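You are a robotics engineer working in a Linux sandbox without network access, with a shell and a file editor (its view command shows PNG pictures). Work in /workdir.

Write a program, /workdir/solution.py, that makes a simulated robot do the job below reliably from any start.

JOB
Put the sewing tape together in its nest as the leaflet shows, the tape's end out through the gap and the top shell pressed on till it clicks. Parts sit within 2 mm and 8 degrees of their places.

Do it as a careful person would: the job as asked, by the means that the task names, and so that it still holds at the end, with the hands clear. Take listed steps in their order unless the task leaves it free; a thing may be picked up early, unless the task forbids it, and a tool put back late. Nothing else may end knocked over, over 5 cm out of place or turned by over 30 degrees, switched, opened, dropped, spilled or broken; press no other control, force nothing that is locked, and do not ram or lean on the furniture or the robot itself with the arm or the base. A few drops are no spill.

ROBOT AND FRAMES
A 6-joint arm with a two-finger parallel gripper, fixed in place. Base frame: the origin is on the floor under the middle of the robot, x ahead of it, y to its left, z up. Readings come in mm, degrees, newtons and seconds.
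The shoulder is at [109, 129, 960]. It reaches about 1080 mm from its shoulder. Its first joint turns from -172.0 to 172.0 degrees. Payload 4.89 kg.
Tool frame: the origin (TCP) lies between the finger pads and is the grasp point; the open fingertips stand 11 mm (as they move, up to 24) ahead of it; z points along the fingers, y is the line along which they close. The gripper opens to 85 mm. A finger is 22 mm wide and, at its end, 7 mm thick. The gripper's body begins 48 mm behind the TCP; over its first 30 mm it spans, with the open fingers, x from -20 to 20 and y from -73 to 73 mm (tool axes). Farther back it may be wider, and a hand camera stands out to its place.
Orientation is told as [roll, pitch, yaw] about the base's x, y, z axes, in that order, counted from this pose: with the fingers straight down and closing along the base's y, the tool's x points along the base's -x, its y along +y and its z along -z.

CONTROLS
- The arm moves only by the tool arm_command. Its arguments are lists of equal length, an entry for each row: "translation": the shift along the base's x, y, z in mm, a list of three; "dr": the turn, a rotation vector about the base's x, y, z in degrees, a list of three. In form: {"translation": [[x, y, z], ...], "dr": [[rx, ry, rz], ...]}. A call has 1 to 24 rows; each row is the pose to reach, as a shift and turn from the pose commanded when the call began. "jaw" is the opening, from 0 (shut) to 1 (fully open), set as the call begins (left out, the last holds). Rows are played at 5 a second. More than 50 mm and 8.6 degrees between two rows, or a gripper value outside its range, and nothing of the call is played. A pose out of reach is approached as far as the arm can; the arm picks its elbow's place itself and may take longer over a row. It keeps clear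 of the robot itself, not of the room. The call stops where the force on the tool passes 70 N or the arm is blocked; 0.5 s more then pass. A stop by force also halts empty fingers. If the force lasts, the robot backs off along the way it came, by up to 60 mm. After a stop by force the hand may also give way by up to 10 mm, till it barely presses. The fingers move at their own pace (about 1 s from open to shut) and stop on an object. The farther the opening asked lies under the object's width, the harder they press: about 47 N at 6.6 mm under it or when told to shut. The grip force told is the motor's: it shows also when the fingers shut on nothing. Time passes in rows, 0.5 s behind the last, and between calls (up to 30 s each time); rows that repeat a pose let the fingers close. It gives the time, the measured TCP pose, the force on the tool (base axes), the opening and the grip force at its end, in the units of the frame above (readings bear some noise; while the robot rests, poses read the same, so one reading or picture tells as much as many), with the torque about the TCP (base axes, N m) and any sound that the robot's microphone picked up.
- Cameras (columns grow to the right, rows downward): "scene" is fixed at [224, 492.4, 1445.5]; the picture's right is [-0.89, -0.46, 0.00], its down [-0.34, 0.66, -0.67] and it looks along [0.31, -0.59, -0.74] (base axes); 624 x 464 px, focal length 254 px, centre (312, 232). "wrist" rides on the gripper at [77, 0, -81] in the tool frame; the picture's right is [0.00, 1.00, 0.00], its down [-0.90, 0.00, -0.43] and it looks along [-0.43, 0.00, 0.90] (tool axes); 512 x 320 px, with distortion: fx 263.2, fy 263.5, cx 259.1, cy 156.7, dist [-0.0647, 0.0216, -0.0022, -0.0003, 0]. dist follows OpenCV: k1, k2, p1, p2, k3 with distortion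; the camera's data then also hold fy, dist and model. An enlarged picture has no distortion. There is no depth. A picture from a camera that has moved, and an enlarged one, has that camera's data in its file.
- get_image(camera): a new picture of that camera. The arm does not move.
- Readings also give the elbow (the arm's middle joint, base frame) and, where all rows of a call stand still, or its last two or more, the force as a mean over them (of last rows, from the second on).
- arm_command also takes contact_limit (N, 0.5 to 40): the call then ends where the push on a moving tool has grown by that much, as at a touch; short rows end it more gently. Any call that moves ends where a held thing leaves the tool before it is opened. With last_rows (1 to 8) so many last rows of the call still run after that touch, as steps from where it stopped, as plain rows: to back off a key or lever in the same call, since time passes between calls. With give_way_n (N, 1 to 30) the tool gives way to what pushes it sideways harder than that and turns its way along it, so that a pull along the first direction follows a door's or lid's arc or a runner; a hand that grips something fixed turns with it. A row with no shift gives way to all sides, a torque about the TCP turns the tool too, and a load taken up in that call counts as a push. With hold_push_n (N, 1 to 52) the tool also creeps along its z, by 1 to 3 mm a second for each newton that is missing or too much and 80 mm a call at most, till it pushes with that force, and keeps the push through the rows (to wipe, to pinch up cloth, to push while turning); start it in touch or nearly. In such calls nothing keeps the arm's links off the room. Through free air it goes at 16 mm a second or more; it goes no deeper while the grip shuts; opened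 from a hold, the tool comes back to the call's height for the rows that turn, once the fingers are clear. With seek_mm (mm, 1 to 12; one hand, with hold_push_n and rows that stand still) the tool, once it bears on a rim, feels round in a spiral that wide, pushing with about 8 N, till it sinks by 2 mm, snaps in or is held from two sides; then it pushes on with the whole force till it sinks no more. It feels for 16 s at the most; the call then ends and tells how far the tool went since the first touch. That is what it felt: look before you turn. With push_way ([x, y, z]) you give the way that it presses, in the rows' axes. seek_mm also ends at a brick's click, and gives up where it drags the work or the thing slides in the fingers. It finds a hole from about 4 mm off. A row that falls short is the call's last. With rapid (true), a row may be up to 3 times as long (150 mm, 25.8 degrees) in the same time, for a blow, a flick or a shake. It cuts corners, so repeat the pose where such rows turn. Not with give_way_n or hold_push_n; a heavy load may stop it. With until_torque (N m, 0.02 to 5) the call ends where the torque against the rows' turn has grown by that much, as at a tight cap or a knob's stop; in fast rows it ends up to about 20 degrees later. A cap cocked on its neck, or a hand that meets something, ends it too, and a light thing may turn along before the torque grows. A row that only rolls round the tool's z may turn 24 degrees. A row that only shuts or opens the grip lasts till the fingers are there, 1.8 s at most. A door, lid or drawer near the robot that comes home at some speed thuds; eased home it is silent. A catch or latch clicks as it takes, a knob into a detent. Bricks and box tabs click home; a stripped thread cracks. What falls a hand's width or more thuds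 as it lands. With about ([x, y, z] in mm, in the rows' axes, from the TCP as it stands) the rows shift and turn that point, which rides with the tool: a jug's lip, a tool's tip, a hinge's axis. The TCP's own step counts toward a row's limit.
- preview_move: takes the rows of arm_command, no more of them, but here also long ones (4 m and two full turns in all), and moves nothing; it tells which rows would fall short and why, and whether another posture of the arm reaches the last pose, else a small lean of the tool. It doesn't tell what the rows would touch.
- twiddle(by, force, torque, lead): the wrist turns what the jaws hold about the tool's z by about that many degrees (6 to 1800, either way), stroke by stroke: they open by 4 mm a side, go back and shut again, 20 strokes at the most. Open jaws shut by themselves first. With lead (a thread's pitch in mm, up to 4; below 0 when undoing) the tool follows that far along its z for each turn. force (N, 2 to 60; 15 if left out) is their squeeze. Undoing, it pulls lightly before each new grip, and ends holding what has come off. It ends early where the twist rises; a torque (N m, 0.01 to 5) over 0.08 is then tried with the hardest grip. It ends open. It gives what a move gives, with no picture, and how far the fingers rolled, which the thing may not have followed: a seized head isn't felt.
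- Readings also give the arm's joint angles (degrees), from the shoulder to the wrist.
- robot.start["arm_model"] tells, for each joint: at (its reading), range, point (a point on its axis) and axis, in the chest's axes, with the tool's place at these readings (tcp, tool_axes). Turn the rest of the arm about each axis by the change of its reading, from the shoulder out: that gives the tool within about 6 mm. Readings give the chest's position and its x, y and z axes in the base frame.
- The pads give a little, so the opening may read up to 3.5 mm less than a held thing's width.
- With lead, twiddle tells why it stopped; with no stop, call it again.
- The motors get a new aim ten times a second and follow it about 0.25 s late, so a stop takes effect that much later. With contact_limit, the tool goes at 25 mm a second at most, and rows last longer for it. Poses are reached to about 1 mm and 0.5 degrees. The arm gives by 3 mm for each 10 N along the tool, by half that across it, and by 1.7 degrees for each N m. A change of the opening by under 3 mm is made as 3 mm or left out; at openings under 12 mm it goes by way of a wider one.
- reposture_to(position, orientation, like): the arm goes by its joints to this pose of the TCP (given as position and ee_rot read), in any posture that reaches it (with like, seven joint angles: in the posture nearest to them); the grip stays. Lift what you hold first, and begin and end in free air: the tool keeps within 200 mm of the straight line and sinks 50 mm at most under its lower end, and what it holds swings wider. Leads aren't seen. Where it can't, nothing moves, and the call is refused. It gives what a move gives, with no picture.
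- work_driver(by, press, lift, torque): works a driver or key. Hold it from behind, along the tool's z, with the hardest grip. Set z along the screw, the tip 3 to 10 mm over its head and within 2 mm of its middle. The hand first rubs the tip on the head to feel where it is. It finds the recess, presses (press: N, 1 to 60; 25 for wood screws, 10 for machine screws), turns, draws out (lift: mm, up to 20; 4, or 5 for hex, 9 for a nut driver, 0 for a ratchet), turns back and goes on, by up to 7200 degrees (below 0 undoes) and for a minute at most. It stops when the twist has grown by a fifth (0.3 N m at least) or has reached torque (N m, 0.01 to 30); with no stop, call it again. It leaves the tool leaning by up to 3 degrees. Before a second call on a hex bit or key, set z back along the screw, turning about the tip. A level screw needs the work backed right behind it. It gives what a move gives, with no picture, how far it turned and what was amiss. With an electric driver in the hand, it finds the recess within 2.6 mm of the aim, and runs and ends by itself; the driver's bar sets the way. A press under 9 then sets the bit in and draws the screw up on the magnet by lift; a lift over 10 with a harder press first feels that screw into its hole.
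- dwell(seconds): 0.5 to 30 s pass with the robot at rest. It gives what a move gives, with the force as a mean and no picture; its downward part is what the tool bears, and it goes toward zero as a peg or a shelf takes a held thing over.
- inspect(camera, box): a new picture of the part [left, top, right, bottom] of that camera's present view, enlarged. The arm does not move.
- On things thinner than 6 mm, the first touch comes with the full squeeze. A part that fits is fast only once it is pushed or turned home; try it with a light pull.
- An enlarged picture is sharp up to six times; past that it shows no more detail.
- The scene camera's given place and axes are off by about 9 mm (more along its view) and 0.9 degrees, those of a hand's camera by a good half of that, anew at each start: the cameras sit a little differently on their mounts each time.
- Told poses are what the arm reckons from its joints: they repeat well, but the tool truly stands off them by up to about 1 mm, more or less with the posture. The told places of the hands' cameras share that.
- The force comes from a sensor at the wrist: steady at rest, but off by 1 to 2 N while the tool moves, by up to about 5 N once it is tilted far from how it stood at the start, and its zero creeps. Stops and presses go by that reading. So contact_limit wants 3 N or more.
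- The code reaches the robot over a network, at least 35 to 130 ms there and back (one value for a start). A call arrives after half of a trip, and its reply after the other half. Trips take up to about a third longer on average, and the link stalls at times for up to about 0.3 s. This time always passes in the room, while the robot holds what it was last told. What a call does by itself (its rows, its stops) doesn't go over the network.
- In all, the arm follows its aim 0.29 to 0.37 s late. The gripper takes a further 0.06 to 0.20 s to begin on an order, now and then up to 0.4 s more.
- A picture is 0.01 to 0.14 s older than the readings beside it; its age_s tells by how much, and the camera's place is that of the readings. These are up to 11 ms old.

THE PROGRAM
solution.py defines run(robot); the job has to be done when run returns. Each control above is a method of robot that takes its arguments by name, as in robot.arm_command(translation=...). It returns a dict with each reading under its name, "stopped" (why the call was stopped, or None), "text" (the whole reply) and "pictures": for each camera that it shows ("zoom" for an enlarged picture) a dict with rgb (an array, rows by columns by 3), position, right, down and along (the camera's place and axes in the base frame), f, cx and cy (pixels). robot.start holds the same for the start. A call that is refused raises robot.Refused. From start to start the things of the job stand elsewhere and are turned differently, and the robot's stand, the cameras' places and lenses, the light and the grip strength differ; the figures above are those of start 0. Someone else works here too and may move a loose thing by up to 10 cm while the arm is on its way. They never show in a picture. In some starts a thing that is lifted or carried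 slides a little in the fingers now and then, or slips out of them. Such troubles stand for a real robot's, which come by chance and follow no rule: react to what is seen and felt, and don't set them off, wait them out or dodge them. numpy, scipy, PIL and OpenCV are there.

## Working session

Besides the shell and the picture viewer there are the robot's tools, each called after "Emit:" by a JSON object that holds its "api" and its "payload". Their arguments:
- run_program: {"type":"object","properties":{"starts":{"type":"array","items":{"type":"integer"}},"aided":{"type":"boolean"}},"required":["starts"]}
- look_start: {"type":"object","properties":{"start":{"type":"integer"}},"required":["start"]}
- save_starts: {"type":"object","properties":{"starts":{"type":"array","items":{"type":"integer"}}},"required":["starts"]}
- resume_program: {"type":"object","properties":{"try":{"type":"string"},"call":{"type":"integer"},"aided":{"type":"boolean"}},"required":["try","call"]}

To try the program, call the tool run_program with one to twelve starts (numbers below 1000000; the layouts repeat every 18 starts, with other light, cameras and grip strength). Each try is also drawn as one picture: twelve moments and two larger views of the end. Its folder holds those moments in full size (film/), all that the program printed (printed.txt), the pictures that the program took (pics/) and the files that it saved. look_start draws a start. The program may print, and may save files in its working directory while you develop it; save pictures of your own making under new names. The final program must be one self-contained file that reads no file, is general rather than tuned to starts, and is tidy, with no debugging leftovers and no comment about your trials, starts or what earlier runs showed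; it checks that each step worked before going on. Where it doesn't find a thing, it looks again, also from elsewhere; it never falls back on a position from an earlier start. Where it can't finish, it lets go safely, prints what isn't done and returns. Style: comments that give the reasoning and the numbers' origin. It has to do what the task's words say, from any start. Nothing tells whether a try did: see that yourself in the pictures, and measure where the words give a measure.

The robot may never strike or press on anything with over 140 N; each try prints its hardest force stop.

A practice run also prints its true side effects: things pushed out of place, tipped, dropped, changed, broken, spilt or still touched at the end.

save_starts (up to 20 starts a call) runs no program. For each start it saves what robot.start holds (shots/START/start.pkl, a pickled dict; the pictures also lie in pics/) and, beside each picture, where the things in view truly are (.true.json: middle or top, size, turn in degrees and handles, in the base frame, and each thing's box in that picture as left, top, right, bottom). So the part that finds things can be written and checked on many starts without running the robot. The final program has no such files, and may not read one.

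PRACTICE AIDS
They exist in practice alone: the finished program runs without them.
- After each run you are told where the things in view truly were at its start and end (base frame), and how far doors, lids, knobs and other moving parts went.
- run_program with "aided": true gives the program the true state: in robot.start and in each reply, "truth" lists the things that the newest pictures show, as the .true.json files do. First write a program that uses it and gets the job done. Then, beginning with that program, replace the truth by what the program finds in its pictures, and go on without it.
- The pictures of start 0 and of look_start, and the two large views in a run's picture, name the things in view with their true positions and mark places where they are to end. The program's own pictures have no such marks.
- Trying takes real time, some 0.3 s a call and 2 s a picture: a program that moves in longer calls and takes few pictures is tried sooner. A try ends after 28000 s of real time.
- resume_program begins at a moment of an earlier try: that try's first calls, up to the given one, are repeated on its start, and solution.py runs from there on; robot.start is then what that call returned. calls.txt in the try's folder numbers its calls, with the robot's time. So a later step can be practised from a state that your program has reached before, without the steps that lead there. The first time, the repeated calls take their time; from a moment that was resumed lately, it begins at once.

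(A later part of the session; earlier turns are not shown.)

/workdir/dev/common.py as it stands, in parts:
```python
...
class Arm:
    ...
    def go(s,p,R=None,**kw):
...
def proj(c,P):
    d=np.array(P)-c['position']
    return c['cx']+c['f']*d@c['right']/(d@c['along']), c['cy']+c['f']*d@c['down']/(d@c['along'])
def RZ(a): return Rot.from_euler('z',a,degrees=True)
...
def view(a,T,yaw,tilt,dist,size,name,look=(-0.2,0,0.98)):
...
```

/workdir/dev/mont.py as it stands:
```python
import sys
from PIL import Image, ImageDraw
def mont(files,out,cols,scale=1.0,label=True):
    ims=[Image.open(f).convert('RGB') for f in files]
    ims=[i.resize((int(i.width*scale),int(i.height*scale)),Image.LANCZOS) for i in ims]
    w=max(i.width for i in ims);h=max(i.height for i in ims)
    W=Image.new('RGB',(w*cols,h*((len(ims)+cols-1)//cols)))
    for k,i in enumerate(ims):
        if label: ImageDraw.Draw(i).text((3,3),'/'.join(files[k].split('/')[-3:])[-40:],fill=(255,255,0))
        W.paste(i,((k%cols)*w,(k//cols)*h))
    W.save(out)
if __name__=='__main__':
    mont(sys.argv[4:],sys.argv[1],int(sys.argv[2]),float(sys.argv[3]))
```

View /workdir/pics/a.png

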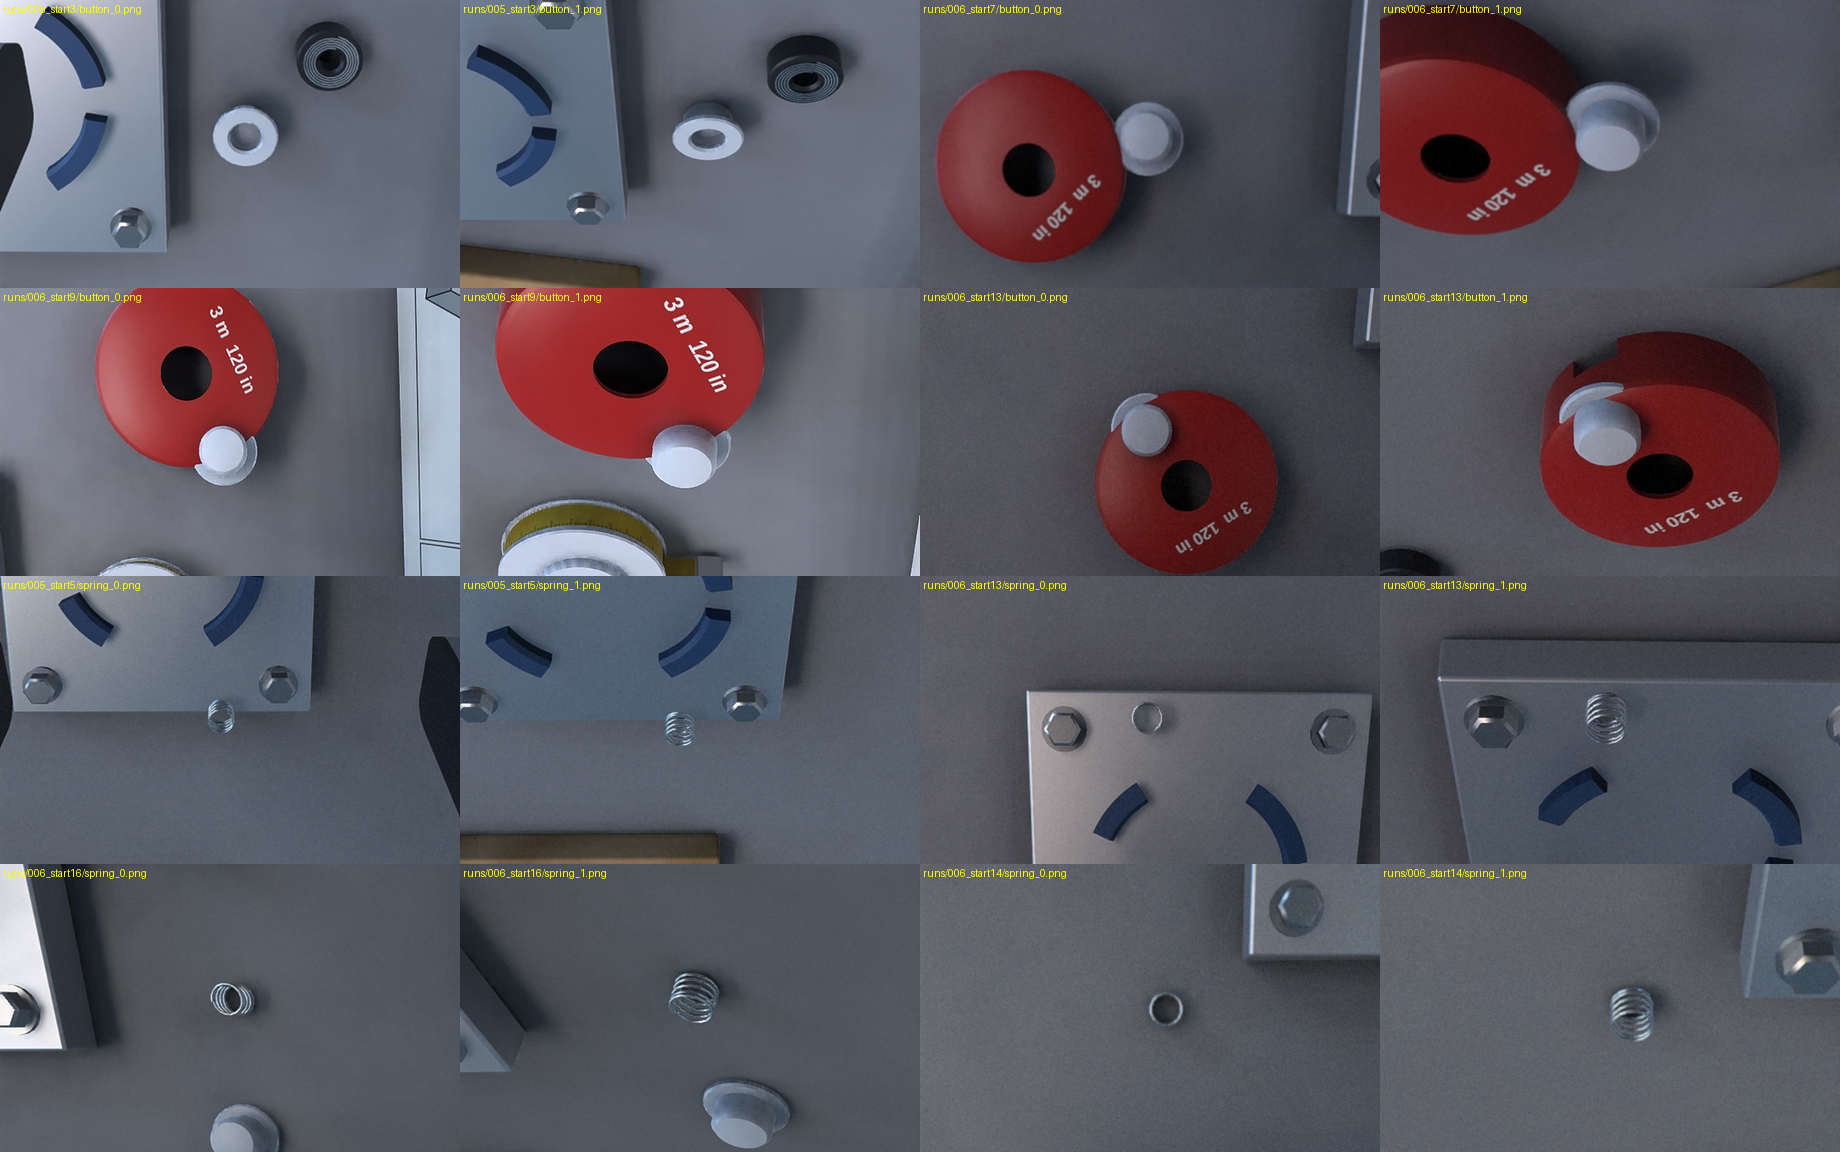

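```bash
cd /workdir; python3 - <<'EOF'
import pickle,numpy as np
np.set_printoptions(precision=4,suppress=True)
for s in range(18):
    d=pickle.load(open(f'shots/{s}/start.pkl','rb')); c=d['pictures']['wrist']; A=np.array(d['arm_model']['tool_axes'])
    print(s, A@(c['position']-d['position']), A@c['right'], A@c['along'], c['f'],c['cx'],c['cy'],c['dist'],c['rgb'].shape, d['finger_gap'])
EOF
cat dev/common.py > solution.py; cat >> solution.py <<'EOF'
def brief(o): return (o['time'],o['position'],o['ee_rot'],o['ft_force'],o['finger_gap'],o['finger_force'],o['stopped'])
def run(robot):
    a=Arm(robot)
    N=np.array([661,262,742.])
    o=a.go([600,200,900]); print(brief(o))
    for i in range(3): print(brief(robot.dwell(seconds=0.5)))
    k=0
    for yaw,tilt,dist,look in [(0,11.5,150,(-0.2,0,0.98)),(90,11.5,150,(-0.2,0,0.98)),(170,11.5,150,(-0.2,0,0.98)),(90,-20,180,(-0.2,0,0.98)),(90,40,150,(-0.2,0,0.98)),(0,-20,180,(-0.2,0,0.98)),(0,40,150,(-0.2,0,0.98)),(0,0,180,(-0.2,0.3,0.98)),(0,0,180,(-0.2,-0.3,0.98)),(0,11.5,300,(-0.2,0,0.98)),(-90,11.5,150,(-0.2,0,0.98)),(-90,-10,180,(-0.2,0,0.98)),(-45,0,180,(-0.45,0,0.9)),(-135,0,180,(-0.2,0,0.98))]:
        if yaw==-90 and tilt>0: a.go(a.p,RZ(-20))
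        if yaw==0 and tilt==-20: a.go(a.p+[0,0,40],RZ(40))
        view(a,N,yaw,tilt,dist,75,f'nest{k:02d}',look); k+=1
        o=robot.dwell(seconds=0.5); print(k,a.p.round(1),a.R.as_euler('xyz',degrees=True).round(2),brief(o))
    a.go([600,200,900],RZ(-60)); a.go([600,200,900],RZ(0))
    for dx,dy in ((22,22),(22,-22),(-22,22),(-22,-22)):
        view(a,N+[dx,dy,0],0,11.5,130,40,f'arc{k:02d}'); k+=1
    view(a,N+[22,22,0],0,-35,190,40,f'arc{k:02d}'); k+=1
    view(a,N+[22,-22,0],0,-35,190,40,f'arc{k:02d}'); k+=1
    a.go([660,130,820],RZ(0)); 
    sc=robot.start['pictures']['scene']
    for gap in (85,60,45,25,12,0):
        o=robot.arm_command(translation=[[0,0,0]]*6,dr=[[0,0,0]]*6,jaw=gap/85); print('gap',gap,brief(o))
        z=robot.inspect(camera='wrist',box=[130,150,390,312])['pictures']['zoom']; cv2.imwrite(f'fing{gap:02d}.png',z['rgb'][:,:,::-1]); pickle.dump((z,o['position'],o['ee_rot'],o['finger_gap']),open(f'fing{gap:02d}.pkl','wb'))
        p=np.array(o['position'])
        o=robot.arm_command(translation=[[0,0,(762-p[2])*f] for f in (0.5,1)],dr=[[0,0,0]]*2)
        o=robot.arm_command(translation=[[0,0,-1.0*(i+1)] for i in range(24)],dr=[[0,0,0]]*24,contact_limit=3); print(o['text'] if gap==85 else brief(o))
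        o=robot.dwell(seconds=0.5); print(brief(o))
        o=robot.arm_command(translation=[[0,0,(820-o['position'][2])*f] for f in (0.5,1,1)],dr=[[0,0,0]]*3); print(brief(o))
    a.p=np.array(o['position'])
    for yaw,gap in ((25,85),(25,25),(115,85),(115,25)):
        a.go([520,150,900],RZ(yaw),jaw=gap/85)
        x,y=proj(sc,a.p+[0,0,70])
        z=robot.inspect(camera='scene',box=[int(x-80),int(y-60),int(x+80),int(y+60)])['pictures']['zoom']; cv2.imwrite(f'grip{yaw}_{gap}.png',z['rgb'][:,:,::-1]); pickle.dump(z,open(f'grip{yaw}_{gap}.pkl','wb'))
EOF
```

```text
0 [ 77.2507  -0.7323 -82.0462] [-0.0009  1.      0.0007] [-0.4309 -0.001   0.9025] 263.2 259.1 156.7 [-0.0647  0.0216 -0.0022 -0.0003  0.    ] (320, 512, 3) 85.2
1 [ 77.0508  -0.2103 -81.8462] [-0.0012  1.      0.0005] [-0.4302 -0.001   0.9027] 263.2 259.1 156.7 [-0.0647  0.0216 -0.0022 -0.0003  0.    ] (320, 512, 3) 85.1
2 [ 76.9589  -0.4784 -81.6384] [-0.0001  1.      0.0005] [-0.4287 -0.0004  0.9035] 263.2 259.1 156.7 [-0.0647  0.0216 -0.0022 -0.0003  0.    ] (320, 512, 3) 85.2
3 [ 77.3166  -0.5854 -81.6844] [ 0.0003  1.     -0.0004] [-0.4303  0.0005  0.9027] 263.2 259.1 156.7 [-0.0647  0.0216 -0.0022 -0.0003  0.    ] (320, 512, 3) 85.1
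4 [ 77.2842  -0.5891 -81.8159] [-0.0009  1.      0.0001] [-0.4301 -0.0004  0.9028] 263.2 259.1 156.7 [-0.0647  0.0216 -0.0022 -0.0003  0.    ] (320, 512, 3) 85.2
5 [ 77.041   -0.46   -81.8617] [-0.0002  1.      0.    ] [-0.4303 -0.0001  0.9027] 263.2 259.1 156.7 [-0.0647  0.0216 -0.0022 -0.0003  0.    ] (320, 512, 3) 85.3
6 [ 76.9589  -0.4942 -81.6383] [-0.0008  1.     -0.0008] [-0.4303  0.0003  0.9026] 263.2 259.1 156.7 [-0.0647  0.0216 -0.0022 -0.0003  0.    ] (320, 512, 3) 85.1
7 [ 76.8997  -0.5405 -81.6007] [-0.0003  1.     -0.0009] [-0.4304  0.0006  0.9027] 263.2 259.1 156.7 [-0.0647  0.0216 -0.0022 -0.0003  0.    ] (320, 512, 3) 85.2
8 [ 76.5678  -0.7785 -81.7304] [ 0.0001  1.     -0.    ] [-0.4297  0.0001  0.9029] 263.2 259.1 156.7 [-0.0647  0.0216 -0.0022 -0.0003  0.    ] (320, 512, 3) 85.0
9 [ 75.4917  -0.8299 -78.7076] [0.0003 1.     0.0005] [-0.4311 -0.0003  0.9023] 263.2 259.1 156.7 [-0.0647  0.0216 -0.0022 -0.0003  0.    ] (320, 512, 3) 85.2
10 [ 76.9836  -0.5836 -82.1155] [-0.0012  1.      0.0003] [-0.4299 -0.0008  0.9028] 263.2 259.1 156.7 [-0.0647  0.0216 -0.0022 -0.0003  0.    ] (320, 512, 3) 85.3
11 [ 76.9766  -0.7913 -81.7233] [ 0.0004  1.     -0.    ] [-0.4302  0.0002  0.9027] 263.2 259.1 156.7 [-0.0647  0.0216 -0.0022 -0.0003  0.    ] (320, 512, 3) 85.3
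12 [ 77.2081  -0.5991 -81.6924] [0.0005 1.     0.0005] [-0.4309 -0.0002  0.9024] 263.2 259.1 156.7 [-0.0647  0.0216 -0.0022 -0.0003  0.    ] (320, 512, 3) 85.1
13 [ 76.832   -0.8013 -81.7691] [-0.0009  1.      0.0017] [-0.4306 -0.0018  0.9026] 263.2 259.1 156.7 [-0.0647  0.0216 -0.0022 -0.0003  0.    ] (320, 512, 3) 85.3
14 [ 77.0544  -0.6232 -81.4389] [-0.0011  1.     -0.0004] [-0.4305 -0.0002  0.9026] 263.2 259.1 156.7 [-0.0647  0.0216 -0.0022 -0.0003  0.    ] (320, 512, 3) 85.3
15 [ 76.902   -0.5188 -81.992 ] [ 0.0002  1.     -0.0001] [-0.4287  0.0002  0.9035] 263.2 259.1 156.7 [-0.0647  0.0216 -0.0022 -0.0003  0.    ] (320, 512, 3) 85.1
16 [ 76.9704  -0.3808 -81.9238] [ 0.0001  1.     -0.0014] [-0.431   0.0013  0.9024] 263.2 259.1 156.7 [-0.0647  0.0216 -0.0022 -0.0003  0.    ] (320, 512, 3) 85.2
17 [ 76.7326  -0.499  -81.6694] [-0.0014  1.      0.002 ] [-0.4313 -0.0024  0.9022] 263.2 259.1 156.7 [-0.0647  0.0216 -0.0022 -0.0003  0.    ] (320, 512, 3) 85.3
```

Emit:
{"api": "run_program", "payload": {"starts": [0], "aided": true}}

```text
start 0: the program ran to its end; ended at 142 s after 127 calls; force stops 0; side effects: none; picture: runs/007_start0/film.png
truly, at the start (base frame, mm): lower tape shell middle [594.0, 137.0, 740.0], turned 180.0 degrees; spring drum middle [544.0, 367.0, 734.0], turned 76.0 degrees; tape spool middle [491.0, 222.0, 737.0], turned -20.0 degrees; brake ring middle [853.0, 294.0, 751.0], turned -5.0 degrees; button spring middle [714.0, 306.0, 745.0], turned -110.0 degrees; rewind button middle [726.0, 98.0, 735.0], turned 55.0 degrees; top tape shell middle [488.0, 117.0, 738.0], turned 122.0 degrees
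truly, at the end (base frame, mm): lower tape shell middle [594.0, 137.0, 740.0], turned 180.0 degrees; spring drum middle [544.0, 367.0, 734.0], turned 76.0 degrees; tape spool middle [491.0, 222.0, 737.0], turned -20.0 degrees; brake ring middle [853.0, 294.0, 751.0], turned -5.0 degrees; button spring middle [714.0, 306.0, 745.0], turned -110.0 degrees; rewind button middle [726.0, 98.0, 735.0], turned 55.0 degrees; top tape shell middle [488.0, 117.0, 738.0], turned 122.0 degrees; small parts board middle [825.0, 268.0, 741.0], turned -5.0 degrees; sewing tape leaflet middle [601.0, 536.0, 863.0], turned -4.0 degrees
129.6, 819.9], [0.0, -0.2, 0.0], [0.7, -0.2, -0.3], 85.2, 0.0, None)
gap 60 (91.2, [659.7, 129.5, 819.8], [0.0, -0.2, 0.0], [0.7, -0.1, -0.4], 60.4, 0.1, None)
(96.1, [659.7, 130.0, 749.1], [0.0, -0.2, 0.0], [0.0, -0.2, 0.2], 60.4, 0.0, "stopped in row 16: the force on the tool changed by as much as was asked; the commanded pose now lies on the row's line, as far along as the tool got")
(97.2, [659.7, 130.0, 749.1], [0.0, -0.2, 0.0], [0.4, 0.0, 0.4], 60.4, 0.0, None)
(98.5, [660.2, 130.1, 819.9], [0.0, -0.2, 0.0], [0.0, 0.4, -0.4], 60.4, 0.1, None)
gap 45 (100.7, [660.2, 130.1, 819.9], [0.0, -0.2, 0.0], [0.2, 0.2, -0.3], 45.2, 0.0, None)
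(104.9, [660.5, 129.8, 751.7], [0.0, 0.0, 0.0], [-0.9, 0.5, 0.9], 45.2, 0.1, "stopped in row 13: the force on the tool changed by as much as was asked; the commanded pose now lies on the row's line, as far along as the tool got")
(106.0, [660.5, 129.8, 751.7], [0.0, 0.0, 0.0], [-0.6, 0.4, 0.9], 45.2, 0.0, None)
(107.3, [660.0, 129.6, 819.9], [0.0, 0.0, 0.0], [0.0, 0.3, -0.1], 45.2, 0.0, None)
gap 25 (109.6, [660.0, 129.6, 819.9], [0.0, 0.0, 0.0], [0.0, 0.4, 0.1], 25.2, 0.0, None)
(113.5, [660.1, 130.2, 753.9], [0.0, 0.0, 0.0], [0.1, 0.2, 0.8], 25.2, 0.2, "stopped in row 11: the force on the tool changed by as much as was asked; the commanded pose now lies on the row's line, as far along as the tool got")
(114.6, [660.2, 130.2, 753.9], [0.0, 0.0, 0.0], [0.4, 0.3, 0.6], 25.2, 0.1, None)
(115.9, [659.8, 129.9, 819.9], [0.0, 0.0, 0.0], [0.4, -0.1, -0.3], 25.2, 0.1, None)
gap 12 (118.0, [659.8, 129.9, 819.9], [0.0, 0.0, 0.0], [0.5, -0.1, -0.3], 12.4, 0.0, None)
(121.9, [660.1, 130.0, 754.4], [0.0, 0.0, 0.0], [-0.3, 0.1, 0.3], 12.4, 0.0, "stopped in row 10: the force on the tool changed by as much as was asked; the commanded pose now lies on the row's line, as far along as the tool got")
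(122.9, [660.1, 130.0, 754.4], [0.0, 0.0, 0.0], [-0.4, 0.0, 0.2], 12.4, 0.1, None)
(124.2, [660.0, 130.1, 820.3], [0.0, -0.1, 0.0], [0.2, 0.6, -0.6], 12.4, 0.1, None)
gap 0 (126.6, [660.0, 130.1, 820.2], [0.0, 0.0, 0.0], [0.3, 0.5, -0.3], 0.0, 34.7, None)
(130.4, [660.1, 130.2, 754.0], [0.0, 0.0, 0.0], [-0.6, 0.4, 0.5], 0.0, 34.0, "stopped in row 10: the force on the tool changed by as much as was asked; the commanded pose now lies on the row's line, as far along as the tool got")
(131.4, [660.1, 130.2, 754.0], [0.0, 0.0, 0.0], [-0.8, 0.4, 0.6], 0.0, 33.7, None)
(132.8, [659.9, 130.2, 819.8], [0.0, -0.1, 0.0], [-0.1, 0.6, 0.2], 0.0, 34.3, None)
```

```bash
cd /workdir; R=runs/007_start0; head -38 $R/printed.txt | cut -c1-260; python3 dev/mont.py pics/a.png 4 0.9 $R/arc*.png $R/fing*.png $R/grip*.png; python3 dev/mont.py pics/b.png 5 0.7 $R/nest*.png
```

```text
(2.3, [599.9, 200.8, 899.7], [0.0, 0.0, 0.0], [0.1, -0.8, 0.0], 85.2, 0.2, None)
(3.4, [600.0, 200.4, 899.9], [0.0, 0.0, 0.0], [0.3, -0.7, -0.1], 85.2, 0.0, None)
(4.4, [600.0, 200.4, 899.9], [0.0, 0.0, 0.0], [0.3, -0.7, 0.0], 85.2, 0.1, None)
(5.5, [600.0, 200.4, 899.9], [0.0, 0.0, 0.0], [0.1, -0.7, 0.1], 85.2, 0.0, None)
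1 [720.2 262.  797.3] [ 0.  11.5  0. ] (8.7, [720.3, 262.3, 797.1], [0.0, 11.6, 0.0], [-0.2, -0.5, -0.4], 85.2, 0.1, None)
2 [661.  321.2 797.3] [-0.  11.5 90. ] (13.2, [661.2, 321.0, 797.4], [0.1, 11.4, 89.8], [-0.6, -0.4, 0.3], 85.2, 0.1, None)
3 [602.7 272.3 797.3] [  0.   11.5 170. ] (17.5, [602.4, 272.4, 798.1], [0.1, 11.5, 169.9], [0.0, -0.3, -0.2], 85.2, 0.0, None)
4 [661.  267.9 845.7] [  0. -20.  90.] (21.9, [660.9, 268.0, 846.1], [0.0, -19.9, 90.1], [-0.3, 0.4, -1.2], 85.2, 0.0, None)
5 [661.  340.4 762.3] [ 0. 40. 90.] (25.6, [660.5, 340.5, 762.9], [-0.3, 39.8, 90.1], [-0.1, -2.0, 2.2], 85.2, 0.0, None)
6 [666.9 262.  845.7] [  0. -20.   0.] (31.5, [666.8, 262.3, 846.2], [0.1, -19.9, 0.0], [-1.1, 0.7, 0.6], 85.2, 0.0, None)
7 [739.4 262.  762.3] [ 0. 40.  0.] (35.2, [739.2, 262.0, 762.5], [0.0, 40.1, 0.2], [0.5, -0.6, -1.3], 85.2, 0.1, None)
8 [702.  208.  837.4] [0. 0. 0.] (38.3, [702.3, 208.0, 837.8], [0.0, 0.0, 0.1], [0.5, -0.4, -0.2], 85.2, 0.1, None)
9 [702.  316.  837.4] [0. 0. 0.] (41.1, [701.7, 316.2, 837.5], [0.0, 0.0, 0.1], [0.3, -0.6, 0.3], 85.2, 0.1, None)
10 [720.1 262.  947.3] [ 0.  11.5  0. ] (44.0, [719.4, 261.9, 947.3], [0.1, 11.5, 0.1], [-0.6, -0.4, -0.6], 85.2, 0.0, None)
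11 [661.  202.8 797.3] [  0.   11.5 -90. ] (49.5, [660.4, 203.4, 798.1], [0.1, 11.4, -90.1], [0.3, 0.4, 0.0], 85.2, 0.1, None)
12 [661.  238.2 843.1] [ -0. -10. -90.] (52.2, [661.2, 238.1, 843.5], [-0.2, -10.1, -90.1], [-0.2, -1.0, 0.8], 85.2, 0.1, None)
13 [658.2 264.8 823. ] [  0.   0. -45.] (55.5, [658.4, 265.0, 823.2], [0.2, 0.0, -45.1], [-0.4, -0.2, 0.2], 85.2, 0.1, None)
14 [632.  233.  837.4] [   0.    0. -135.] (60.1, [631.9, 233.0, 837.9], [-0.2, -0.1, -135.0], [0.3, -0.4, 0.4], 85.2, 0.1, None)
gap 85 (79.8, [660.1, 129.9, 820.5], [0.0, -0.2, 0.0], [0.1, 0.1, 0.7], 85.2, 0.1, None)
time: 86.3
position: [659.6, 130.4, 740.9]
ee_rot: [0.0, -0.2, 0.0]
ft_force: [0.3, -0.7, 0.7]
ft_torque: [0.1, 0.02, 0.03]
finger_gap: 85.2
finger_force: 0.6
joint angles: [-0.4, 37.9, 0.0, 105.0, 143.1, 90.0, -0.4]
elbow: [321.0, 5.0, 1295.1]
joints allow a turn about the tool's z of: [170.0, -170.0]
chest position: [-0.1, -0.2, 959.8]
chest axes: [[1.0, 0.0, 0.0], [0.0, 1.0, 0.0], [0.0, 0.0, 1.0]]
stopped in row 24: the force on the tool changed by as much as was asked; the commanded pose now lies on the row's line, as far along as the tool got
(87.3, [659.5, 130.4, 740.9], [0.0, -0.2, 0.0], [0.2, -0.8, 0.6], 85.2, 0.1, None)
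(88.7, [659.7, 129.6, 819.9], [0.0, -0.2, 0.0], [0.7, -0.2, -0.3], 85.2, 0.0, None)
gap 60 (91.2, [659.7, 129.5, 819.8], [0.0, -0.2, 0.0], [0.7, -0.1, -0.4], 60.4, 0.1, None)
(96.1, [659.7, 130.0, 749.1], [0.0, -0.2, 0.0], [0.0, -0.2, 0.2], 60.4, 0.0, "stopped in row 16: the force on the tool changed by as much as was asked; the commanded pose now lies on the row's line, as far along as the tool got")
(97.2, [659.7, 130.0, 749.1], [0.0, -0.2, 0.0], [0.4, 0.0, 0.4], 60.4, 0.0, None)
(98.5, [660.2, 130.1, 819.9], [0.0, -0.2, 0.0], [0.0, 0.4, -0.4], 60.4, 0.1, None)
```

View /workdir/pics/a.png

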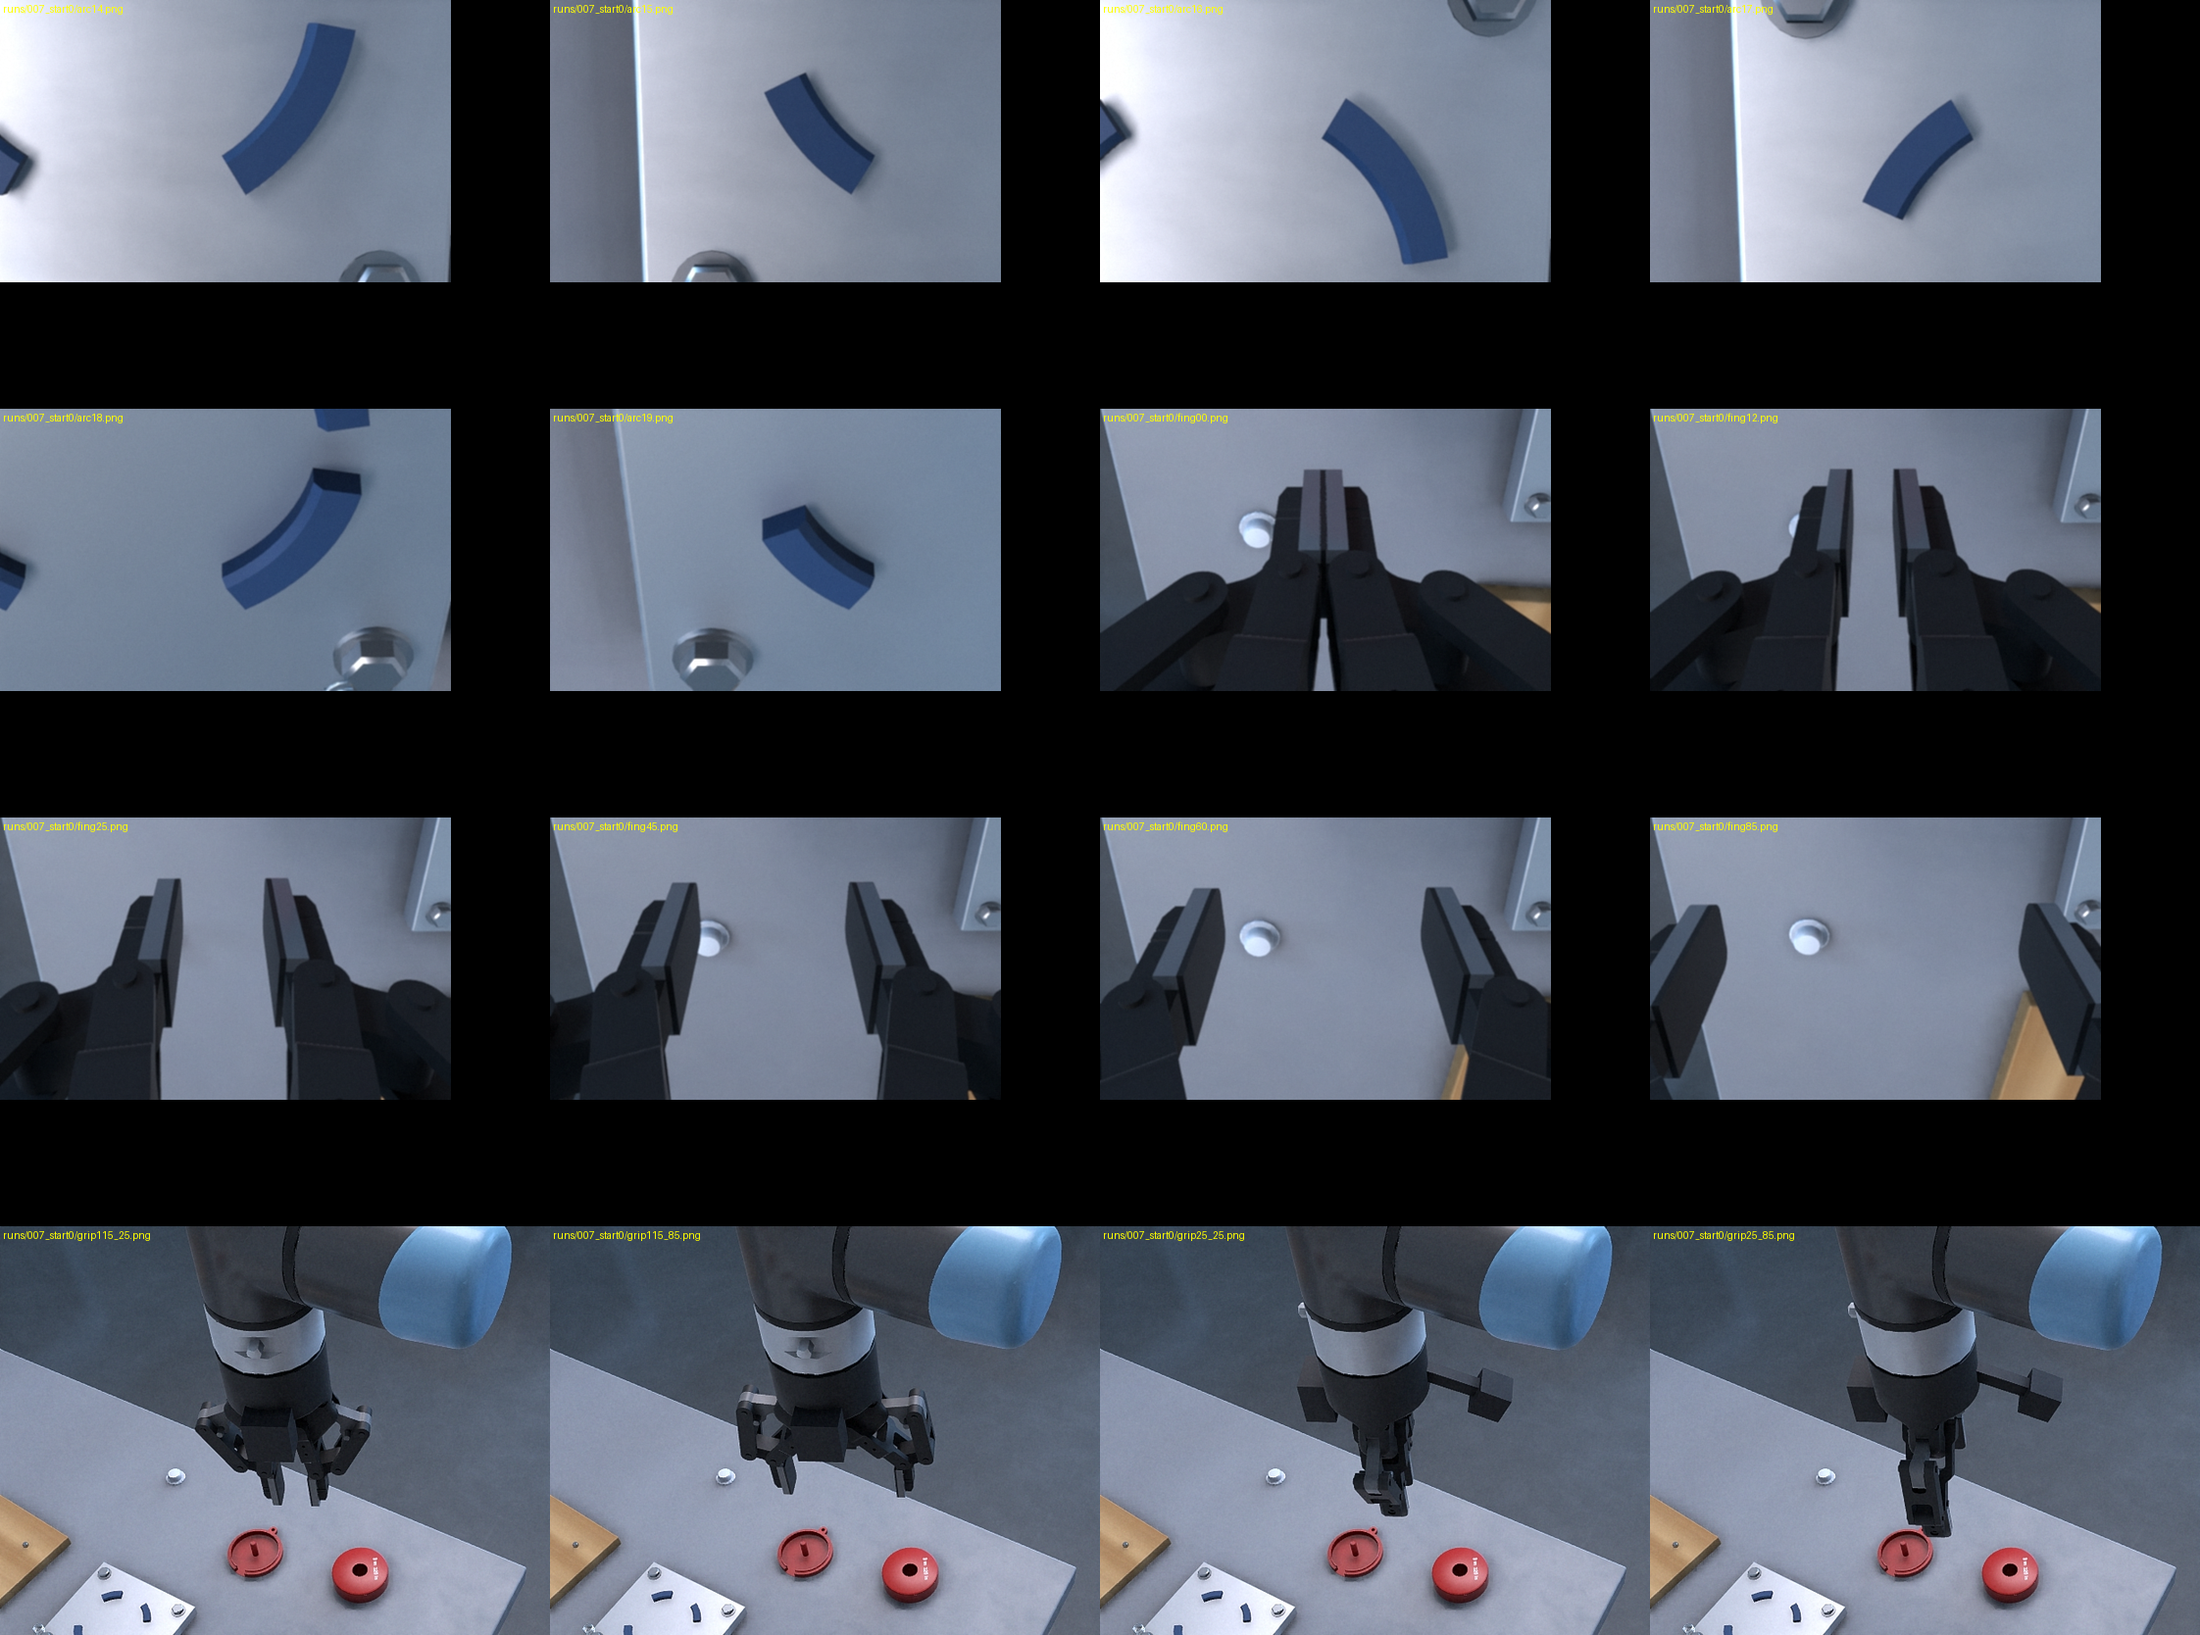

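View /workdir/pics/b.png

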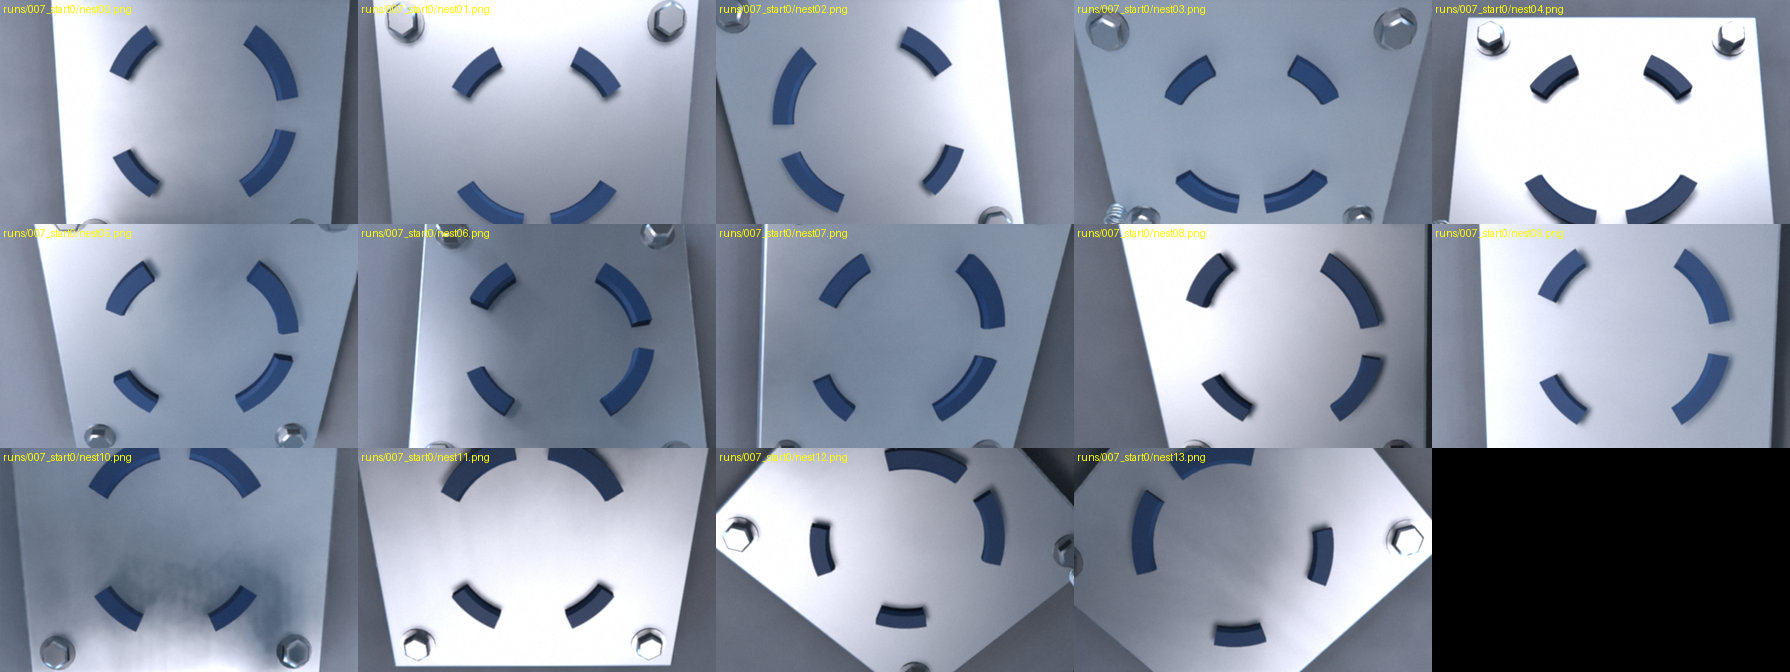

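```bash
cd /workdir; cat > dev/fit0.py <<'EOF'
import numpy as np, cv2, pickle, glob
from scipy.spatial.transform import Rotation as Rot
from scipy.optimize import least_squares
from scipy.ndimage import map_coordinates, gaussian_filter
np.set_printoptions(precision=3,suppress=True,linewidth=160)
def axes(c):
    A=np.array([c['right'],c['down'],c['along']]).T
    U,_,V=np.linalg.svd(A); return U@V
def proj(c,P,D):
    A=c['A']; pos=c['position']+A@D[:3]; A=A@Rot.from_rotvec(D[3:6],degrees=True).as_matrix()
    q=(P-pos)@A; f=c['f']*(1+(D[6]/100 if len(D)>6 else 0))
    return q[...,:2]/q[...,2:]*f+[c['cx']-.5,c['cy']-.5]
def nest_model(g):
    ri,ro,h,ch,cz,a0,a1,a2,a3=g
    P=[];Nn=[]
    for lo,hi in ((90-a1,90-a0),(90+a0,90+a1),(-90-a3,-90-a2),(-90+a2,-90+a3)):
        n=22 if lo>0 else 14
        for t in np.radians(lo+(hi-lo)*np.linspace(.12,.88,n)):
            e=np.array([np.cos(t),np.sin(t),0]); z=np.array([0,0,1.])
            P.append([e*ro,e*ro+z*h,e*ro+z*h]);Nn.append(e)
            P.append([e*ri,e*ri+z*(h-cz),e*(ri+ch)+z*h]);Nn.append(-e)
        for t,s in ((np.radians(lo),-1),(np.radians(hi),1)):
            e=np.array([np.cos(t),np.sin(t),0])
            for f in np.linspace(.4,.75,5):
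                r=ri+(ro-ri)*f
                P.append([e*r,e*r+z*h,e*r+z*h]);Nn.append(s*np.array([-e[1],e[0],0]))
    return np.array(P),np.array(Nn)
def place(P,x): return P@Rot.from_euler('z',x[3],degrees=True).as_matrix().T+x[:3]
def measure(c,P,N,D,w):
    T=np.cross([0,0,1.],N)
    uv=proj(c,P,D); t=proj(c,P[:,0]+T*.1,D)-uv[:,0]; n=np.stack([t[:,1],-t[:,0]],1); n/=np.linalg.norm(n,axis=1)[:,None]
    n*=np.sign(((proj(c,P[:,0]+N*.1,D)-uv[:,0])*n).sum(1))[:,None]
    k=np.argmax((uv*n[:,None]).sum(2),1); p=uv[np.arange(len(k)),k]
    s=np.arange(-w,w+.01,.25); q=p[:,None]+s[None,:,None]*n[:,None]
    v=map_coordinates(c['g'],[q[...,1],q[...,0]],order=1,cval=np.nan)
    ok=np.isfinite(v).all(1); v=np.nan_to_num(v)
    g=v[:,4:]-v[:,:-4]; j=np.argmax(g,1); ok&=(j>0)&(j<g.shape[1]-1); j=j.clip(1,g.shape[1]-2); i=np.arange(len(j))
    a,b,d=g[i,j-1],g[i,j],g[i,j+1]; off=s[j+2]+.25*.5*(a-d)/np.minimum(a-2*b+d,-1e-9)
    return np.flatnonzero(ok),k[ok],(p+off[:,None]*n)[ok],n[ok]
if __name__=='__main__':
    V=[pickle.load(open(f,'rb')) for f in sorted(glob.glob('runs/007_start0/nest*.pkl'))+sorted(glob.glob('runs/007_start0/arc*.pkl'))]
    for c in V:
        c['A']=axes(c); c['g']=gaussian_filter(c['rgb'][...,:2].astype(float).mean(2),1.0)
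    # initial: blob centroids
    g=np.array([27.4,33.4,4,1.2,1.2,9.5,57,31,57.]); x=np.array([661,266,742,0.]); D=np.zeros(7)
    obs=[]
    for c in V[:14]:
        r=c['rgb'].astype(float); m=(r[...,2]>1.35*r[...,0])&(r[...,0]<75)
        n,l,st,ce=cv2.connectedComponentsWithStats(m.astype('u1'))
        for i in range(1,n):
            if st[i,4]>600 and st[i,1]>0 and st[i,1]+st[i,3]<320: obs.append((c,ce[i]))
    cen=np.array([[29.5*np.cos(t),29.5*np.sin(t),2] for t in np.radians([57,123,-46,-134])])
    def r0(p):
        out=[]
        for c,u in obs:
            d=proj(c,place(cen,p[:4]),p[4:])-u; out.append(d[np.argmin((d**2).sum(1))])
        return np.concatenate(out)
    s=least_squares(r0,np.r_[x,D[:6]],loss='soft_l1',f_scale=3); print(s.x,np.std(s.fun))
    x=s.x[:4];D[:6]=s.x[4:]; b=0
    for w in (10,6,4,3,3):
        P,N=nest_model(g); M=[measure(c,place(P,x),place(N,[0,0,0,x[3]]),D,w) for c in V]
        def res(p,split=False):
            P,_=nest_model(p[11:20]); W=place(P,p[:4])
            o=[((proj(c,W[i,k],p[4:11])-u)*n).sum(1)+p[20] for c,(i,k,u,n) in zip(V,M)]
            return o if split else np.concatenate(o)
        s=least_squares(res,np.r_[x,D,g,b],loss='cauchy',f_scale=.7); x=s.x[:4];D=s.x[4:11];g=s.x[11:20];b=s.x[20]
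        print(x,D,g,b,np.median(abs(s.fun)))
    # per view residual shift
    P,_=nest_model(g)
    for c,(i,k,u,n) in zip(V,M):
        f=lambda d:((proj(c,place(P,x+[d[0],d[1],d[2],0])[i,k],D)-u)*n).sum(1)+b
        q=least_squares(f,[0,0,0],loss='cauchy',f_scale=.5); print(q.x,np.median(abs(q.fun)).round(2),len(i))
    pickle.dump((x,D,g),open('dev/cal0.pkl','wb'))
EOF
python3 dev/fit0.py
```

```text
[660.39  269.012 741.585   0.043   0.394   0.31   -6.2    -0.107   0.181   0.176] 2.3540946913183207
[660.4   269.855 742.107   0.01 ] [ 0.348  0.719 -9.029 -0.122  0.236  0.144  0.293] [  27.311   33.98     3.911 -904.048    1.352    9.923   58.063   29.33    58.13 ] -0.2687283892434467 0.3307682880580747
[660.417 269.843 742.16    0.01 ] [ 0.366  0.713 -9.047 -0.127  0.227  0.157  0.297] [     27.323      33.979       3.852 1085586.742       0.575       9.929      58.055      29.691      58.148] -0.23515739301230432 0.35434700701038524
[660.407 269.839 742.174   0.001] [ 0.354  0.702 -9.015 -0.128  0.231  0.16   0.287] [ 2.731e+01  3.398e+01  3.843e+00 -1.411e+08  8.490e-01  9.922e+00  5.806e+01  2.954e+01  5.814e+01] -0.250317704457055 0.3436460817213372
[660.408 269.839 742.162   0.004] [ 0.357  0.699 -9.006 -0.129  0.23   0.158  0.281] [2.731e+01 3.398e+01 3.854e+00 2.258e+09 7.316e-01 9.917e+00 5.806e+01 2.940e+01 5.815e+01] -0.26043493822106306 0.3409425709582401
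[660.406 269.838 742.158   0.001] [ 0.359  0.695 -8.988 -0.13   0.229  0.16   0.27 ] [2.731e+01 3.398e+01 3.858e+00 8.129e+10 6.375e-01 9.919e+00 5.806e+01 2.936e+01 5.814e+01] -0.2584255249916904 0.34036203463155407
[-0.089  0.136 -0.123] 0.12 142
[-0.119 -0.006 -0.01 ] 0.13 124
[-0.035  0.035  0.053] 0.1 142
[ 0.159  0.113 -0.328] 0.12 152
[-0.257  0.365  0.151] 0.17 112
[0.082 0.012 0.184] 0.1 141
[-0.179 -0.119 -0.016] 0.12 141
[ 0.018  0.022 -0.073] 0.1 143
[-0.048  0.113 -0.064] 0.15 127
[ 0.006  0.014 -0.019] 0.12 139
[ 0.05  -0.143  0.085] 0.1 109
[0.138 0.377 0.584] 0.18 105
[ 0.109 -0.035  0.232] 0.17 114
[ 0.07   0.132 -0.045] 0.15 117
[ 0.014 -0.025  0.204] 0.11 64
[ 0.084  0.172 -0.993] 0.1 38
[-0.048 -0.033 -0.111] 0.1 37
[-0.086 -0.152  0.216] 0.1 21
[-0.263 -0.155  0.278] 0.23 68
[-1.256 -0.183  1.232] 0.07 35
```

```bash
cd /workdir; cat > dev/dims.py <<'EOF'
import sys; sys.path.insert(0,'dev')
from fit0 import *
x,D,g=pickle.load(open('dev/cal0.pkl','rb'))
def load(n):
    V=[pickle.load(open(f,'rb')) for f in sorted(glob.glob(f'runs/004_start0/{n}_?.pkl'))]
    for c in V: c['A']=axes(c); c['G']=gaussian_filter(c['rgb'].astype(float),(0.8,0.8,0))
    return V
th=np.linspace(0,2*np.pi,120,endpoint=False); E=np.stack([np.cos(th),np.sin(th),0*th],1)
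def circ(c0,r,z): return np.r_[c0[:2],z]+E*r
def fitc(V,p,w0=6,vis=None):
    p=np.array(p,float)
    for w in (w0,3,2,2):
        M=[]
        for c in V:
            uv=proj(c,circ(p,p[3],p[2]),D); t=np.roll(uv,-1,0)-np.roll(uv,1,0); n=np.stack([t[:,1],-t[:,0]],1); n/=np.linalg.norm(n,axis=1)[:,None]
            s=np.arange(-w-.5,w+.51,.25); q=uv[:,None]+s[None,:,None]*n[:,None]
            v=np.stack([map_coordinates(c['G'][...,k],[q[...,1],q[...,0]],order=1) for k in range(3)],-1)
            gg=np.linalg.norm(v[:,4:]-v[:,:-4],axis=2); j=gg.argmax(1); ok=(j>0)&(j<gg.shape[1]-1)&(gg.max(1)>4)
            M.append((ok,uv+s[j+2][:,None]*n,n))
        f=lambda p:np.concatenate([((proj(c,circ(p,p[3],p[2]),D)-u)*n).sum(1)[ok] for c,(ok,u,n) in zip(V,M)])
        s=least_squares(f,p,loss='cauchy',f_scale=.4); p=s.x
    return p,np.mean(abs(s.fun)<.6),len(s.fun)
C={'low':([594,141],[(27,730),(27,736),(24.8,738),(23.6,738),(2,751),(2.75,750),(2.75,732)]),
'drum':([544,367],[(10,730.5),(10,737.3),(9.3,738),(4.2,738),(3.1,737)]),
'spool':([493.5,229.5],[(22.5,741),(22.5,730.5),(11.6,744),(3.2,744)]),
'ring':([853,294],[(17.8,753),(17.8,749),(12.6,753),(11.8,752),(10.7,752)]),
'spring':([714,306],[(4.3,748.6),(3.5,748.6)]),
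'button':([726,98],[(10,731.5),(10,730),(6.1,739.3),(7,738.4)]),
'top':([488,117],[(27,730),(27,744),(7.3,746)])}
rows=[]
for n,(c0,cs) in C.items():
    V=load(n); ims=[cv2.resize(c['rgb'],None,fx=2,fy=2,interpolation=cv2.INTER_CUBIC) for c in V]
    for r,z in cs:
        p,q,m=fitc(V,[*c0,z,r]); print(n,(r,z),p,round(q,2),m)
        for c,im in zip(V,ims):
            for u in proj(c,circ(p,p[3],p[2]),D)[::2]: cv2.circle(im,tuple(np.round(u*2+.5).astype(int)),1,(0,255,0),-1)
    rows.append(np.hstack([i[:,190:830] for i in ims]))
cv2.imwrite('pics/a.png',np.vstack(rows[:3])[...,::-1]); cv2.imwrite('pics/b.png',cv2.resize(np.vstack(rows[3:]),None,fx=.75,fy=.75,interpolation=cv2.INTER_AREA)[...,::-1])
EOF
python3 dev/dims.py
```

```text
low (27, 730) [594.29  140.356 732.499  27.764] 0.75 214
low (27, 736) [594.132 140.29  737.04   26.935] 0.89 339
low (24.8, 738) [594.505 142.045 737.319  25.199] 0.43 231
low (23.6, 738) [594.173 140.265 739.106  23.24 ] 0.95 283
low (2, 751) [594.216 140.243 751.193   2.03 ] 0.82 302
low (2.75, 750) [594.217 140.243 751.194   2.031] 0.83 303
low (2.75, 732) [594.065 140.184 732.194   2.857] 0.69 261
drum (10, 730.5) [544.73  366.932 730.487  10.23 ] 0.52 211
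drum (10, 737.3) [544.864 366.817 737.044   9.977] 0.63 337
drum (9.3, 738) [543.79  366.667 738.552   9.409] 0.69 170
drum (4.2, 738) [543.79  366.635 738.704   4.056] 0.47 207
drum (3.1, 737) [544.771 366.853 736.849   3.155] 0.69 281
spool (22.5, 741) [494.016 229.059 740.662  22.579] 0.86 354
spool (22.5, 730.5) [494.095 229.069 730.968  22.621] 0.94 126
spool (11.6, 744) [494.03  229.151 744.144  11.545] 0.77 299
spool (3.2, 744) [493.988 229.041 743.965   3.293] 0.78 360
ring (17.8, 753) [853.068 293.806 753.575  17.517] 0.71 339
ring (17.8, 749) [853.689 294.253 749.142  18.084] 0.66 245
ring (12.6, 753) [853.125 293.798 752.771  12.389] 0.8 350
ring (11.8, 752) [853.115 293.841 752.156  10.648] 0.8 357
ring (10.7, 752) [853.112 293.842 752.157  10.648] 0.8 357
spring (4.3, 748.6) [714.795 305.642 748.146   4.196] 0.51 276
spring (3.5, 748.6) [714.431 305.679 748.668   3.625] 0.4 249
button (10, 731.5) [726.549  97.549 731.651  10.022] 0.68 233
button (10, 730) [726.723  97.631 730.551  10.101] 0.71 226
button (6.1, 739.3) [726.586  97.573 738.939   6.019] 0.69 267
button (7, 738.4) [725.74   97.269 738.814   6.888] 0.46 226
top (27, 730) [488.031 116.735 730.559  27.038] 0.69 164
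top (27, 744) [487.859 116.705 745.333  26.535] 0.81 354
top (7.3, 746) [487.935 116.775 746.245   7.351] 0.86 355
```

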